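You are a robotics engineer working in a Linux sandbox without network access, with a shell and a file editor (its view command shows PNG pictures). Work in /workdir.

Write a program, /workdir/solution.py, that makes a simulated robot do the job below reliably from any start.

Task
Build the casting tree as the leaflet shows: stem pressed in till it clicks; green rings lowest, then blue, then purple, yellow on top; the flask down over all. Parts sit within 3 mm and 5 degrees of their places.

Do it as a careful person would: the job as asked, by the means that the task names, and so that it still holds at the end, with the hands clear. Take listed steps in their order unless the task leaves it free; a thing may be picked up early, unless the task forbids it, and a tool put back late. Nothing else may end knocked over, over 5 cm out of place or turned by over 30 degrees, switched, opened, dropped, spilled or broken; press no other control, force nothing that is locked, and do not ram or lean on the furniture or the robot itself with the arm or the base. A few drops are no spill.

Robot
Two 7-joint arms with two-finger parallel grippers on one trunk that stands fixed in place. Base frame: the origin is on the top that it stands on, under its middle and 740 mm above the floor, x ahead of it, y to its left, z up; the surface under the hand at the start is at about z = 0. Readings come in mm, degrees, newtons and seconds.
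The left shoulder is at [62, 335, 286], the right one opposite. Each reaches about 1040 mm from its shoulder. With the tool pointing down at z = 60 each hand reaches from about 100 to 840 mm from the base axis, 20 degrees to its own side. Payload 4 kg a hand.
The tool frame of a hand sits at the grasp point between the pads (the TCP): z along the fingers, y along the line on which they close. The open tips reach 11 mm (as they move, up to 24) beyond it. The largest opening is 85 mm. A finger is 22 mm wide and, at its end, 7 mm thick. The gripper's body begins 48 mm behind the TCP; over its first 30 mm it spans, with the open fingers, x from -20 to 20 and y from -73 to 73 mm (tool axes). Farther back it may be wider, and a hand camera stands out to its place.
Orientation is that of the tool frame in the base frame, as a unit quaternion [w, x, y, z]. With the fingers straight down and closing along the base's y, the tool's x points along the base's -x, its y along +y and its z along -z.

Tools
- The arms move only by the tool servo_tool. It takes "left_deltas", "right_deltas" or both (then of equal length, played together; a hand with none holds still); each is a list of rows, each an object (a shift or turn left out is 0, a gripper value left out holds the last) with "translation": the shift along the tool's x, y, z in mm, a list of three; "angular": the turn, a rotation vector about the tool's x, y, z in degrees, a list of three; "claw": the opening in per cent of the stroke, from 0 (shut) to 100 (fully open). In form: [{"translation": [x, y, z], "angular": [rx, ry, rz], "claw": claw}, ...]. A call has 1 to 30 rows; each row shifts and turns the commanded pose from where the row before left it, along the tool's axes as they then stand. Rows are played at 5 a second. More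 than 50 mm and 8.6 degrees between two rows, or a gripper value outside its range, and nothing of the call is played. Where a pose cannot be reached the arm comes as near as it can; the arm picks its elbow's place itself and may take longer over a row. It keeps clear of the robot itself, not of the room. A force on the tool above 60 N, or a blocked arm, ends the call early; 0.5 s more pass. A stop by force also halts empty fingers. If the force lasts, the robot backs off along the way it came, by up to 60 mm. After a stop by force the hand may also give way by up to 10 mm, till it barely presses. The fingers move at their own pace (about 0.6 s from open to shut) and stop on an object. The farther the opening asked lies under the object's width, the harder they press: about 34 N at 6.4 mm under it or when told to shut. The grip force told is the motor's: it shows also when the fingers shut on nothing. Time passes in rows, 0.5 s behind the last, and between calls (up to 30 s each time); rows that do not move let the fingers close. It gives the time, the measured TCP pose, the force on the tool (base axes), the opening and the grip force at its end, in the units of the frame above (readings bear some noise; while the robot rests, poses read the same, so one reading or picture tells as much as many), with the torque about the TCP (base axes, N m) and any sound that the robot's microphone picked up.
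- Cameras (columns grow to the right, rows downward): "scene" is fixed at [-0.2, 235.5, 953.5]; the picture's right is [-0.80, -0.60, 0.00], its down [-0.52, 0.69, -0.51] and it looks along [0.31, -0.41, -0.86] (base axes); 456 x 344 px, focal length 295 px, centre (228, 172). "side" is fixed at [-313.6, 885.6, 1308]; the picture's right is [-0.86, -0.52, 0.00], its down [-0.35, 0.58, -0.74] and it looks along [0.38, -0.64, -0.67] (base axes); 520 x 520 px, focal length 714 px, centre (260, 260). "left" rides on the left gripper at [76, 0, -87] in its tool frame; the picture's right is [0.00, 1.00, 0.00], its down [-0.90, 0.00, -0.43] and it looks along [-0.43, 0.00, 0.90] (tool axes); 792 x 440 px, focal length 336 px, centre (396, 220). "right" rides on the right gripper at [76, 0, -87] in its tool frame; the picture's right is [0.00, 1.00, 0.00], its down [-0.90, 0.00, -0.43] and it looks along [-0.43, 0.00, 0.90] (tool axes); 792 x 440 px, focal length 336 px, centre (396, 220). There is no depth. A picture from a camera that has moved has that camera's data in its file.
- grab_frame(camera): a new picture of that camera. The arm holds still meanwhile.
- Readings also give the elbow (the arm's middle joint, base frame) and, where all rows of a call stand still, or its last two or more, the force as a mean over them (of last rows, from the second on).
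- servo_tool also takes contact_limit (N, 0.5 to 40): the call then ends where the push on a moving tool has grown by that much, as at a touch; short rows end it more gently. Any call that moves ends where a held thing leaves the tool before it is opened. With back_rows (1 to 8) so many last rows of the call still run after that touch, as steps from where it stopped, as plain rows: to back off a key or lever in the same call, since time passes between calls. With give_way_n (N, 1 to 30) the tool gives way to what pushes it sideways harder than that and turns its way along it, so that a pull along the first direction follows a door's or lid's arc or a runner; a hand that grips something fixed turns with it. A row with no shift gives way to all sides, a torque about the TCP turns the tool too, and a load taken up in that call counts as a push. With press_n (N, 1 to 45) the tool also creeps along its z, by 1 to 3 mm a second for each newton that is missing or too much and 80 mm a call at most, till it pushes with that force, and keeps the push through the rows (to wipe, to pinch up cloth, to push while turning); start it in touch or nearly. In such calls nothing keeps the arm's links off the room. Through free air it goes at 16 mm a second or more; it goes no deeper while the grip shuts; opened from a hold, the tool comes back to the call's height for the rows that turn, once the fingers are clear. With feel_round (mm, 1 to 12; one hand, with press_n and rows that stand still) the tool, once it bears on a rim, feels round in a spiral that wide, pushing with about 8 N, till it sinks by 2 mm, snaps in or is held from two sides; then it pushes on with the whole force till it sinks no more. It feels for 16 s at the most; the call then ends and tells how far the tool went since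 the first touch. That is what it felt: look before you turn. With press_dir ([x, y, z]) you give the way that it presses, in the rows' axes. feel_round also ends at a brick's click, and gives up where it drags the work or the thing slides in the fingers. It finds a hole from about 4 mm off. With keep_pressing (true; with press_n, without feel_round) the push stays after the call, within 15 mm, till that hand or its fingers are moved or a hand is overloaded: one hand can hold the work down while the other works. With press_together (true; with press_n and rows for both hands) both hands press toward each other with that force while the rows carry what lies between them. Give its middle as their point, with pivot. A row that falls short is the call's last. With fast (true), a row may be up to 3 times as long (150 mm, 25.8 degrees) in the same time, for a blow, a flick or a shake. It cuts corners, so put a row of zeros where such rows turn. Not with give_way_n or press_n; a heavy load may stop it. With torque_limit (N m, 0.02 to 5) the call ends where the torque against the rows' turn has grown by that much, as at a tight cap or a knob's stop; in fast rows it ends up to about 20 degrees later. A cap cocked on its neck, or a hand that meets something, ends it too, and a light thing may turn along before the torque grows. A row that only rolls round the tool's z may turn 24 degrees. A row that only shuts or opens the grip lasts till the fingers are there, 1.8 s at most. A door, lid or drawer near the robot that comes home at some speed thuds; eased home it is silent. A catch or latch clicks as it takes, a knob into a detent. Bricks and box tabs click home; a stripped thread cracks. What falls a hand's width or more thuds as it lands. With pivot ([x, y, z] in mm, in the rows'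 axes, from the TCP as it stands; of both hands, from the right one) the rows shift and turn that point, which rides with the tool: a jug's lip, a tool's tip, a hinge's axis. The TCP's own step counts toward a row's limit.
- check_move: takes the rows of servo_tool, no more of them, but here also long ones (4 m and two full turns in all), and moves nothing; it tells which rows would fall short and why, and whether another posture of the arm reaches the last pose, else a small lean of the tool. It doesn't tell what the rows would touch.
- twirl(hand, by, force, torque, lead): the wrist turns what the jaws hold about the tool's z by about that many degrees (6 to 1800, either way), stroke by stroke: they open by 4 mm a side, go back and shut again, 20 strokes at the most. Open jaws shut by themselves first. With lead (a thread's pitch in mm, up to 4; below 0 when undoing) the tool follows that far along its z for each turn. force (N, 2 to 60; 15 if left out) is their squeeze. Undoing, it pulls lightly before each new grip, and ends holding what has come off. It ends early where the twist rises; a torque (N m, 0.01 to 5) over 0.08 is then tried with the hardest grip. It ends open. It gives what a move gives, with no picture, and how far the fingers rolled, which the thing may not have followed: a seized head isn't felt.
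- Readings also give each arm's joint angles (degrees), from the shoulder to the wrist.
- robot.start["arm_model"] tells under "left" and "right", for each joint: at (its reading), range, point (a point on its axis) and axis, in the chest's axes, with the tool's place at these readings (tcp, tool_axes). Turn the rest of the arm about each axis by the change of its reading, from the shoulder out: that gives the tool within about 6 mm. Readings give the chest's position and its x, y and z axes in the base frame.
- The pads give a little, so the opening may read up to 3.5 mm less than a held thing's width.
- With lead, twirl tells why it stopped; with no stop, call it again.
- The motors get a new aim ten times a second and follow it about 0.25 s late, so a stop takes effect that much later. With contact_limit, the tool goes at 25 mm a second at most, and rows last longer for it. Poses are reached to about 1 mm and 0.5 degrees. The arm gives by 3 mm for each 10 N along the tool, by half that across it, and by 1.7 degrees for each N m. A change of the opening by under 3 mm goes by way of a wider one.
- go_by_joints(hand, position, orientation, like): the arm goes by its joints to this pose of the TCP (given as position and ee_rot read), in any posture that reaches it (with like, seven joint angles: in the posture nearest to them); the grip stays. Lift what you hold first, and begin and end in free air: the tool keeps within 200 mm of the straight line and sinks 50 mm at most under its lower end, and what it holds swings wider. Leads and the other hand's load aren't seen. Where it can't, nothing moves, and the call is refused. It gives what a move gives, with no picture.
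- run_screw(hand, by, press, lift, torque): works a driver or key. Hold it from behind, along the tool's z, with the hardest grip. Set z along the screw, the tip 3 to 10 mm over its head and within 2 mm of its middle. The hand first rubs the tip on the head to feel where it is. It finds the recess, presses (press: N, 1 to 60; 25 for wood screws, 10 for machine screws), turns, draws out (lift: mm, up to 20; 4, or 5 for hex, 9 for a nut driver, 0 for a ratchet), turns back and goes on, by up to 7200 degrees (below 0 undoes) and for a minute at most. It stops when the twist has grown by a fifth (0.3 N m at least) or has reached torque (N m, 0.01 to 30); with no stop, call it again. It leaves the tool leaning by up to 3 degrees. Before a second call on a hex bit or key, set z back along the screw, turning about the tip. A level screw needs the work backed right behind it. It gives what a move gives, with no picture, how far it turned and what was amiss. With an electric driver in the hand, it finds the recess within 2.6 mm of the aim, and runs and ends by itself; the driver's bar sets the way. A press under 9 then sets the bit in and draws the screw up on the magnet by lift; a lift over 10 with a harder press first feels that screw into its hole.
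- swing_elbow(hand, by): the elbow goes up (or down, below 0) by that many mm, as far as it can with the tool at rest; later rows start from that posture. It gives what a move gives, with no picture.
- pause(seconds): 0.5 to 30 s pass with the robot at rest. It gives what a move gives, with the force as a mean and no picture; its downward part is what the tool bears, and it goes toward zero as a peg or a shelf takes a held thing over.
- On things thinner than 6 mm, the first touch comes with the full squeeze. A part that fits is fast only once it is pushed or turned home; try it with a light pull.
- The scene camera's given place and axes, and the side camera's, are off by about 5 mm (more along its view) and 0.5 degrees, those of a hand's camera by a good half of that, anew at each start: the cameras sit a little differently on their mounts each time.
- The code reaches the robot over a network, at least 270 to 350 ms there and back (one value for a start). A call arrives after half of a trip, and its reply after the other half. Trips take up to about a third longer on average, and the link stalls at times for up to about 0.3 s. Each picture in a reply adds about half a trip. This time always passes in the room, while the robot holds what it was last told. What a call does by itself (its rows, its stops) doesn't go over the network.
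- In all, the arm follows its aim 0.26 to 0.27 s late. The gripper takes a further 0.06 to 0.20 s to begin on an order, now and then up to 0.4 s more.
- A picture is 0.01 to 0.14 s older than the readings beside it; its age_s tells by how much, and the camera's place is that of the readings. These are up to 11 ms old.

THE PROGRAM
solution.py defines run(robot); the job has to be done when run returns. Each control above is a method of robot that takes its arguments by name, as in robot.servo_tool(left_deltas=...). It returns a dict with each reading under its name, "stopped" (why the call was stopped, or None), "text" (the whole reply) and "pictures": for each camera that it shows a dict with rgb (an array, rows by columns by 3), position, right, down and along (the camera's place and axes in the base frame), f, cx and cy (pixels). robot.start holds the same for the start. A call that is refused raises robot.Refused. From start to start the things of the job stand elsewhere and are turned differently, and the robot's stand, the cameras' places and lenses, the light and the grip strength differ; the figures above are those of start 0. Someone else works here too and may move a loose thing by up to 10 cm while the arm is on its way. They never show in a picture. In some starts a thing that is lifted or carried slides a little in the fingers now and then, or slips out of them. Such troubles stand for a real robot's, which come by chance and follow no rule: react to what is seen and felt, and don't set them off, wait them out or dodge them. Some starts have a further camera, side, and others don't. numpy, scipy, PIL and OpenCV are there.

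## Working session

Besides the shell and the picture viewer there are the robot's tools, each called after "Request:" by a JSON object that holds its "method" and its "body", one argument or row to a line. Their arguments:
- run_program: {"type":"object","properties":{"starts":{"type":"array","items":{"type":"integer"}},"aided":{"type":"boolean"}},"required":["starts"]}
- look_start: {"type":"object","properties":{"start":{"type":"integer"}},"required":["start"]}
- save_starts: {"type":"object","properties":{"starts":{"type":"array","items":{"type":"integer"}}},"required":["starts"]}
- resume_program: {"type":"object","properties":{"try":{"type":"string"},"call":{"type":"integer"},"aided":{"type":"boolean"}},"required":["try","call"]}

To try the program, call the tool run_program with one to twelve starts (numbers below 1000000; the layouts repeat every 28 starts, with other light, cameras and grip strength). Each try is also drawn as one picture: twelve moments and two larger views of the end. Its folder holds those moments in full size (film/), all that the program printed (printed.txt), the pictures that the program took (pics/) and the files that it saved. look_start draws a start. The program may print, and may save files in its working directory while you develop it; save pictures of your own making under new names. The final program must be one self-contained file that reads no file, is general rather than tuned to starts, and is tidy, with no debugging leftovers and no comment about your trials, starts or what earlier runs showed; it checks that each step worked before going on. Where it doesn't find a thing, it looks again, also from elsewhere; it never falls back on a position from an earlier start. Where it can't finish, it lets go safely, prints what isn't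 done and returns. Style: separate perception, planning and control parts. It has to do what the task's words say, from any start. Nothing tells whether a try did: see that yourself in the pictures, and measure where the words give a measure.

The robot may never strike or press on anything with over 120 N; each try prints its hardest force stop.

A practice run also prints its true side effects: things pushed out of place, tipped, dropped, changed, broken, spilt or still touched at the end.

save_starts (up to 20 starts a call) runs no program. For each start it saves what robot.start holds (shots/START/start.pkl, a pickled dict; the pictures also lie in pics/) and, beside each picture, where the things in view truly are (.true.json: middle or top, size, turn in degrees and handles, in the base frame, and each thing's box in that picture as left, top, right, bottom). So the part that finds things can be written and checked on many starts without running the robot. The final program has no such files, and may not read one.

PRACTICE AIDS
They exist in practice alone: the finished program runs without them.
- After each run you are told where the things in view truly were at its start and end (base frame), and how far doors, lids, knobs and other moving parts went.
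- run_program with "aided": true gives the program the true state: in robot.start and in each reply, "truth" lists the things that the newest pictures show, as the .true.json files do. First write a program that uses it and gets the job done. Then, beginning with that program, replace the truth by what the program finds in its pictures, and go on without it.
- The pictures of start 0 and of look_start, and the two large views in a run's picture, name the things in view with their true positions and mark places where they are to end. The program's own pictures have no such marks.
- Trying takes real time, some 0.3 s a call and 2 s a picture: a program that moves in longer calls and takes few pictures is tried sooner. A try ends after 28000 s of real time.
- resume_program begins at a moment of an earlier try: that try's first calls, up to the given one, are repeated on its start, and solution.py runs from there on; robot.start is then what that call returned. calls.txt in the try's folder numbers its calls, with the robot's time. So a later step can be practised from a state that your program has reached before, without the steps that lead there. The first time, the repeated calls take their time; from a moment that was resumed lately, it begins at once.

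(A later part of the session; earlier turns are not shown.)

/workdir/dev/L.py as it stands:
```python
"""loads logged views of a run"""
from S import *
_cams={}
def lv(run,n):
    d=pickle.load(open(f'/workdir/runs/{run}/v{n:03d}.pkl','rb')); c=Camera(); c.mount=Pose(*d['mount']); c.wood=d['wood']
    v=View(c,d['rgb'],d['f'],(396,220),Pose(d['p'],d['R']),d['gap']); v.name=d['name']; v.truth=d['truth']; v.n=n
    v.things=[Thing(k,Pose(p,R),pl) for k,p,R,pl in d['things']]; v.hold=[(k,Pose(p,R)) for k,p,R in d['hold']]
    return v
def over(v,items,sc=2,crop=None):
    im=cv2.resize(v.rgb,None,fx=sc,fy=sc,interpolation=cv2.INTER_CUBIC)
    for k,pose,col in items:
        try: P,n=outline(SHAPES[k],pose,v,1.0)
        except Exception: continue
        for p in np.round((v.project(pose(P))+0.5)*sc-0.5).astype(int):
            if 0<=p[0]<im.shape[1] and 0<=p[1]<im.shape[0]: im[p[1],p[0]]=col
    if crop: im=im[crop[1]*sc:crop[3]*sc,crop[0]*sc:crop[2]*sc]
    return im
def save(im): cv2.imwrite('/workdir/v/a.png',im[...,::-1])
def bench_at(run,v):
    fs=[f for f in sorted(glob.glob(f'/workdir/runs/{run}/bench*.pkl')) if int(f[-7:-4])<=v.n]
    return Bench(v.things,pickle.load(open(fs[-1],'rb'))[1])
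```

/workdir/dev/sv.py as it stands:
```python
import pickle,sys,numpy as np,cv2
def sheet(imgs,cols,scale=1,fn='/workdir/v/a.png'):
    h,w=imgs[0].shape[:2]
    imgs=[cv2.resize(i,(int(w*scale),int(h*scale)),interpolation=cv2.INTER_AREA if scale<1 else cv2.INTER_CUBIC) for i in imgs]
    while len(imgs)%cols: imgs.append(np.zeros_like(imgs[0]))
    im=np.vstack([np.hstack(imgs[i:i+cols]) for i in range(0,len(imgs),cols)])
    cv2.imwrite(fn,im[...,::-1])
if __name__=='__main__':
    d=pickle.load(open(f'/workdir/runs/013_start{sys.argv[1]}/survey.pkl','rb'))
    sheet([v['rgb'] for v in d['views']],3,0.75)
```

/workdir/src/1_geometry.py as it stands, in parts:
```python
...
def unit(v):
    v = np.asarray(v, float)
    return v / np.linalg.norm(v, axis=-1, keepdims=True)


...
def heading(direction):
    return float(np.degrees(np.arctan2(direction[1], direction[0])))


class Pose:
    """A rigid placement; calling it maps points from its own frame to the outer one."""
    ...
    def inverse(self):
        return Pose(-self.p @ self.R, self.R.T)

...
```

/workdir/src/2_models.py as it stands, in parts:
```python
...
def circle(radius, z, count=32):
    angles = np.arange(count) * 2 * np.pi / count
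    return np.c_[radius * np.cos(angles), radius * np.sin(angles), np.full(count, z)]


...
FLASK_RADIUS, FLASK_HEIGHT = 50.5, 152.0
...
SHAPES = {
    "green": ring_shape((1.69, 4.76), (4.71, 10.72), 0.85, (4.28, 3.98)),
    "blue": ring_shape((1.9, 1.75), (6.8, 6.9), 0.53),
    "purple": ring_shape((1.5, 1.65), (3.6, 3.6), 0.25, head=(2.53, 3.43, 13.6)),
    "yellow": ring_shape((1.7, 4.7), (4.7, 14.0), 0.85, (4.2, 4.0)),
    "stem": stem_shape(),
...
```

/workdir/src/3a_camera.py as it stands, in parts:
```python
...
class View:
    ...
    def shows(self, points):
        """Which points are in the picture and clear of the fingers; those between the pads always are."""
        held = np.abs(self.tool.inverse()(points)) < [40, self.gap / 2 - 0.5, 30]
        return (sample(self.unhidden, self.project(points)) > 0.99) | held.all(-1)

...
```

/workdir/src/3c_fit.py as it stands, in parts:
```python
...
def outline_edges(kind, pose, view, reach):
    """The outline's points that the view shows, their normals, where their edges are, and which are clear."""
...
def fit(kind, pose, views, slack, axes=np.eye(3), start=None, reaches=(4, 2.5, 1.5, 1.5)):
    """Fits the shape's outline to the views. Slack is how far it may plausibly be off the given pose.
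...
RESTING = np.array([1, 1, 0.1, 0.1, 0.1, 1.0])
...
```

View /workdir/runs/014_start0/film.png

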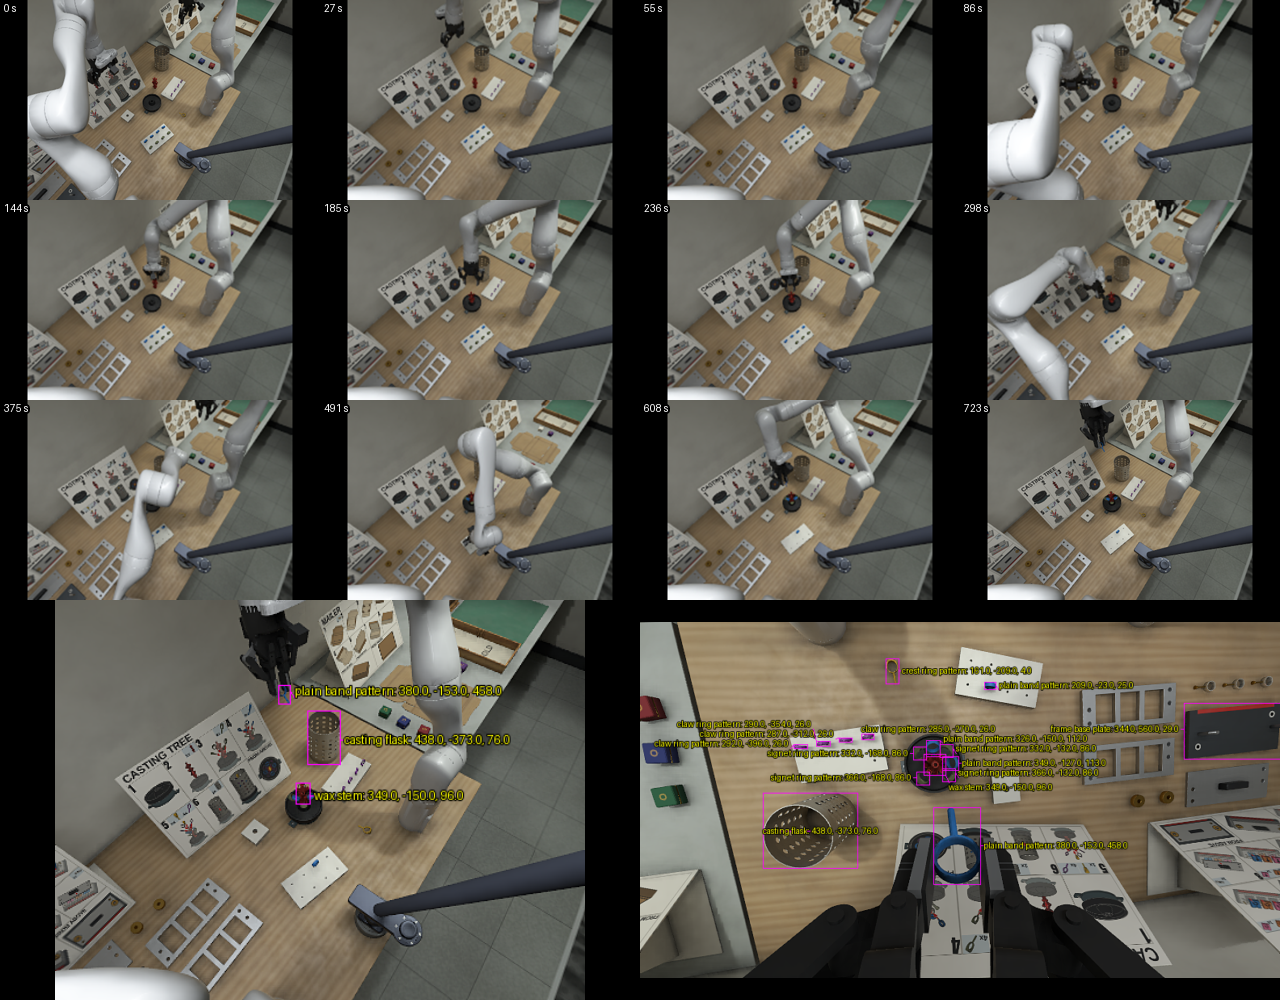

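```bash
cd /workdir/dev && cat > t22.py <<'EOF'
from L import *
# how well does one picture tell whether the flask is still there
for n in range(13,47):
    v=lv('014_start0',n); out=[]
    for p in ([492,-448,152],[438,-373,152]):
        pose=Pose(p); t0=time.time()
        rim=pose(circle(FLASK_RADIUS,0,60)); sh=v.shows(rim).mean()
        loc=v.pose.inverse()(pose(SHAPES['flask'].corners))[:,2].min()
        try:
            e=outline_edges('flask',pose,v,2); f=fit('flask',pose,[v],RESTING*[2,2,2,2,2,0]); out.append(f"rim{sh:.2f} n{len(e[0]):4d} zmin{loc:4.0f} q{f.quality:.2f} d{np.linalg.norm(f.pose.p-p):.1f}")
        except Exception as x: out.append('err')
    print(n,v.name,v.tool.p.round(),' | '.join(out))
EOF
OMP_NUM_THREADS=1 python3 t22.py
cat > t23.py <<'EOF'
from S import *
from scipy.spatial import ConvexHull
sh=SHAPES['stem']; P=sh.corners; H=ConvexHull(P); com=np.array([0,0,-55.])
seen=[]
for eq,s in zip(H.equations,H.simplices):
    n=eq[:3]; 
    if any(n@m>0.9995 for m in seen): continue
    seen.append(n)
    on=P[np.abs(P@n+eq[3])<0.25]; d=-(com@n+eq[3]); foot=com+n*d
    a=unit(np.cross(n,[0.3,0.2,1])); b=np.cross(n,a); q=np.c_[(on-foot)@a,(on-foot)@b]
    try: h=ConvexHull(q); m=-h.equations[:,2].max()
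    except Exception: continue
    if m>0: print(n.round(3),'az',round(heading(n),1),'elev',round(np.degrees(np.arcsin(n[2])),1),'origin height',round(-eq[3],1),'margin',round(m,1))
print(sh.middle)
EOF
python3 t23.py
```

```text
13 right [ 412. -264.  172.] rim0.00 n 115 zmin 193 q0.56 d1.9 | rim0.13 n 295 zmin 154 q0.43 d0.3
14 right [ 413. -264.  157.] rim0.00 n  16 zmin 179 q0.00 d0.0 | rim0.00 n 141 zmin 140 q0.35 d0.5
15 right [ 350. -150.  199.] rim0.00 n 270 zmin 192 q0.00 d0.0 | rim0.22 n 373 zmin 170 q0.49 d0.4
16 right [ 316. -150.  203.] rim0.20 n 283 zmin 233 q0.19 d1.2 | rim0.37 n 386 zmin 198 q0.65 d0.8
17 right [ 367. -180.  203.] rim0.00 n   0 zmin -71 q0.00 d0.0 | rim0.00 n   0 zmin -12 q0.00 d0.0
18 right [ 367. -121.  203.] rim0.35 n 310 zmin 260 q0.00 d0.0 | rim0.12 n 237 zmin 236 q0.62 d0.5
19 right [208.  67.  96.] rim0.00 n   0 zmin-220 q0.00 d0.0 | rim0.00 n   0 zmin-174 q0.00 d0.0
20 right [192.  69.  78.] rim0.00 n   0 zmin-238 q0.00 d0.0 | rim0.00 n   0 zmin-192 q0.00 d0.0
21 right [ 386. -187.  133.] rim0.00 n   0 zmin 118 q0.00 d0.0 | rim0.00 n   0 zmin 108 q0.00 d0.0
22 right [ 383. -184.  156.] rim0.00 n   0 zmin 142 q0.00 d0.0 | rim0.00 n  13 zmin 132 q0.00 d0.0
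23 left [176. -62.  93.] rim0.00 n   0 zmin-293 q0.00 d0.0 | rim0.00 n   0 zmin-234 q0.00 d0.0
24 left [161. -55.  75.] rim0.00 n   0 zmin-316 q0.00 d0.0 | rim0.00 n   0 zmin-258 q0.00 d0.0
25 left [ 385. -114.  129.] rim0.00 n   0 zmin  64 q0.00 d0.0 | rim0.00 n 199 zmin  66 q0.57 d0.4
26 left [ 384. -117.  154.] rim0.00 n  66 zmin  84 q0.00 d0.0 | rim0.00 n 226 zmin  87 q0.53 d0.5
27 left [186. -17.  91.] rim0.00 n   0 zmin-257 q0.00 d0.0 | rim0.00 n   0 zmin-206 q0.00 d0.0
28 left [170. -12.  75.] rim0.00 n   0 zmin-271 q0.00 d0.0 | rim0.00 n   0 zmin-222 q0.00 d0.0
29 left [ 313. -113.  129.] rim0.00 n   0 zmin  37 q0.00 d0.0 | rim0.00 n   0 zmin  49 q0.00 d0.0
30 left [ 316. -116.  153.] rim0.00 n   0 zmin  58 q0.00 d0.0 | rim0.00 n   0 zmin  70 q0.00 d0.0
31 left [195.  22.  93.] rim0.00 n   0 zmin-290 q0.00 d0.0 | rim0.00 n   0 zmin-233 q0.00 d0.0
32 left [179.  27.  76.] rim0.00 n   0 zmin-308 q0.00 d0.0 | rim0.00 n   0 zmin-252 q0.00 d0.0
33 left [ 314. -185.  131.] rim0.00 n 117 zmin  91 q0.14 d2.5 | rim0.00 n 230 zmin  89 q0.56 d1.1
34 left [ 318. -182.  152.] rim0.00 n 178 zmin 113 q0.11 d2.4 | rim0.00 n 218 zmin 111 q0.53 d0.9
35 left [251.  56.  94.] rim0.00 n   0 zmin-188 q0.00 d0.0 | rim0.00 n   0 zmin-141 q0.00 d0.0
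36 left [236.  58.  76.] rim0.00 n   0 zmin-210 q0.00 d0.0 | rim0.00 n   0 zmin-164 q0.00 d0.0
37 left [350. -97. 159.] rim0.00 n   0 zmin  66 q0.00 d0.0 | rim0.00 n   0 zmin  76 q0.00 d0.0
38 left [ 349. -102.  181.] rim0.00 n   0 zmin  85 q0.00 d0.0 | rim0.00 n   0 zmin  96 q0.00 d0.0
39 left [210. -68.  96.] rim0.00 n   0 zmin-214 q0.00 d0.0 | rim0.00 n   0 zmin-165 q0.00 d0.0
40 left [202. -65.  76.] rim0.00 n   0 zmin-235 q0.00 d0.0 | rim0.00 n   0 zmin-186 q0.00 d0.0
41 left [ 295. -150.  156.] rim0.00 n 109 zmin 122 q0.00 d0.0 | rim0.00 n 313 zmin 120 q0.36 d1.0
42 left [ 293. -150.  175.] rim0.00 n 140 zmin 139 q0.08 d2.3 | rim0.00 n 313 zmin 138 q0.39 d0.8
43 right [199.  29.  93.] rim0.00 n   0 zmin 353 q0.00 d0.0 | rim0.00 n  14 zmin 298 q0.00 d0.0
44 right [215.  22.  75.] rim0.00 n   0 zmin 329 q0.00 d0.0 | rim0.00 n  45 zmin 273 q0.56 d0.3
45 right [ 403. -151.  156.] rim0.00 n  83 zmin 101 q0.00 d0.0 | rim0.00 n 282 zmin 100 q0.47 d0.4
46 right [ 403. -151.  155.] rim0.00 n  82 zmin 100 q0.00 d0.0 | rim0.00 n 282 zmin  99 q0.45 d0.4
[ 0.99 -0.   -0.15] az -0.1 elev -8.9 origin height 26.0 margin 5.7
[-0.31 -0.95 -0.03] az -107.8 elev -1.8 origin height 20.0 margin 1.3
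[ 0.31 -0.95 -0.03] az -72.2 elev -1.8 origin height 20.0 margin 1.3
[ 0.   -0.99 -0.15] az -89.9 elev -8.9 origin height 26.0 margin 5.7
[-0.95  0.31 -0.03] az 162.2 elev -1.8 origin height 20.0 margin 1.3
[-0.92  0.38 -0.  ] az 157.5 elev -0.0 origin height 18.2 margin 2.2
[ 0.38 -0.92  0.  ] az -67.5 elev 0.0 origin height 18.2 margin 2.2
[-0.38  0.92 -0.  ] az 112.5 elev -0.0 origin height 18.2 margin 2.2
[ 0.92  0.38 -0.  ] az 22.5 elev -0.0 origin height 18.2 margin 2.2
[-0.95 -0.31 -0.03] az -162.2 elev -1.8 origin height 20.0 margin 1.3
[-0.92 -0.38  0.  ] az -157.5 elev 0.0 origin height 18.2 margin 2.2
[-0.99  0.   -0.15] az 179.9 elev -8.9 origin height 26.0 margin 5.7
[ 0.95  0.31 -0.03] az 17.8 elev -1.8 origin height 20.0 margin 1.3
[-0.31  0.95 -0.03] az 107.8 elev -1.8 origin height 20.0 margin 1.3
[-0.    0.99 -0.15] az 90.1 elev -8.9 origin height 26.0 margin 5.7
[-0.38 -0.92 -0.  ] az -112.5 elev -0.0 origin height 18.2 margin 2.2
[ 0.95 -0.31 -0.03] az -17.8 elev -1.8 origin height 20.0 margin 1.3
[ 0.92 -0.38  0.  ] az -22.5 elev 0.0 origin height 18.2 margin 2.2
[ 0.31  0.95 -0.03] az 72.2 elev -1.8 origin height 20.0 margin 1.3
[ 0.38  0.92 -0.  ] az 67.5 elev -0.0 origin height 18.2 margin 2.2
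[ 0.63 -0.77  0.  ] az -50.7 elev 0.0 origin height 19.2 margin 0.4
[-0.77 -0.63  0.  ] az -140.7 elev 0.0 origin height 19.2 margin 0.4
[0.77 0.63 0.  ] az 39.3 elev 0.0 origin height 19.2 margin 0.4
[ 0.63  0.77 -0.  ] az 50.7 elev -0.0 origin height 19.2 margin 0.4
[-0.63 -0.77 -0.  ] az -129.3 elev -0.0 origin height 19.2 margin 0.4
[-0.  0. -1.] az 180.0 elev -90.0 origin height 109.5 margin 4.9
[-0.77  0.63 -0.  ] az 140.7 elev -0.0 origin height 19.2 margin 0.4
[-0.63  0.77  0.  ] az 129.3 elev 0.0 origin height 19.2 margin 0.4
[ 0.77 -0.63 -0.  ] az -39.3 elev -0.0 origin height 19.2 margin 0.4
[ 0. -0.  1.] az -0.0 elev 90.0 origin height 6.4 margin 4.5
[  0.     0.01 -48.27]
```

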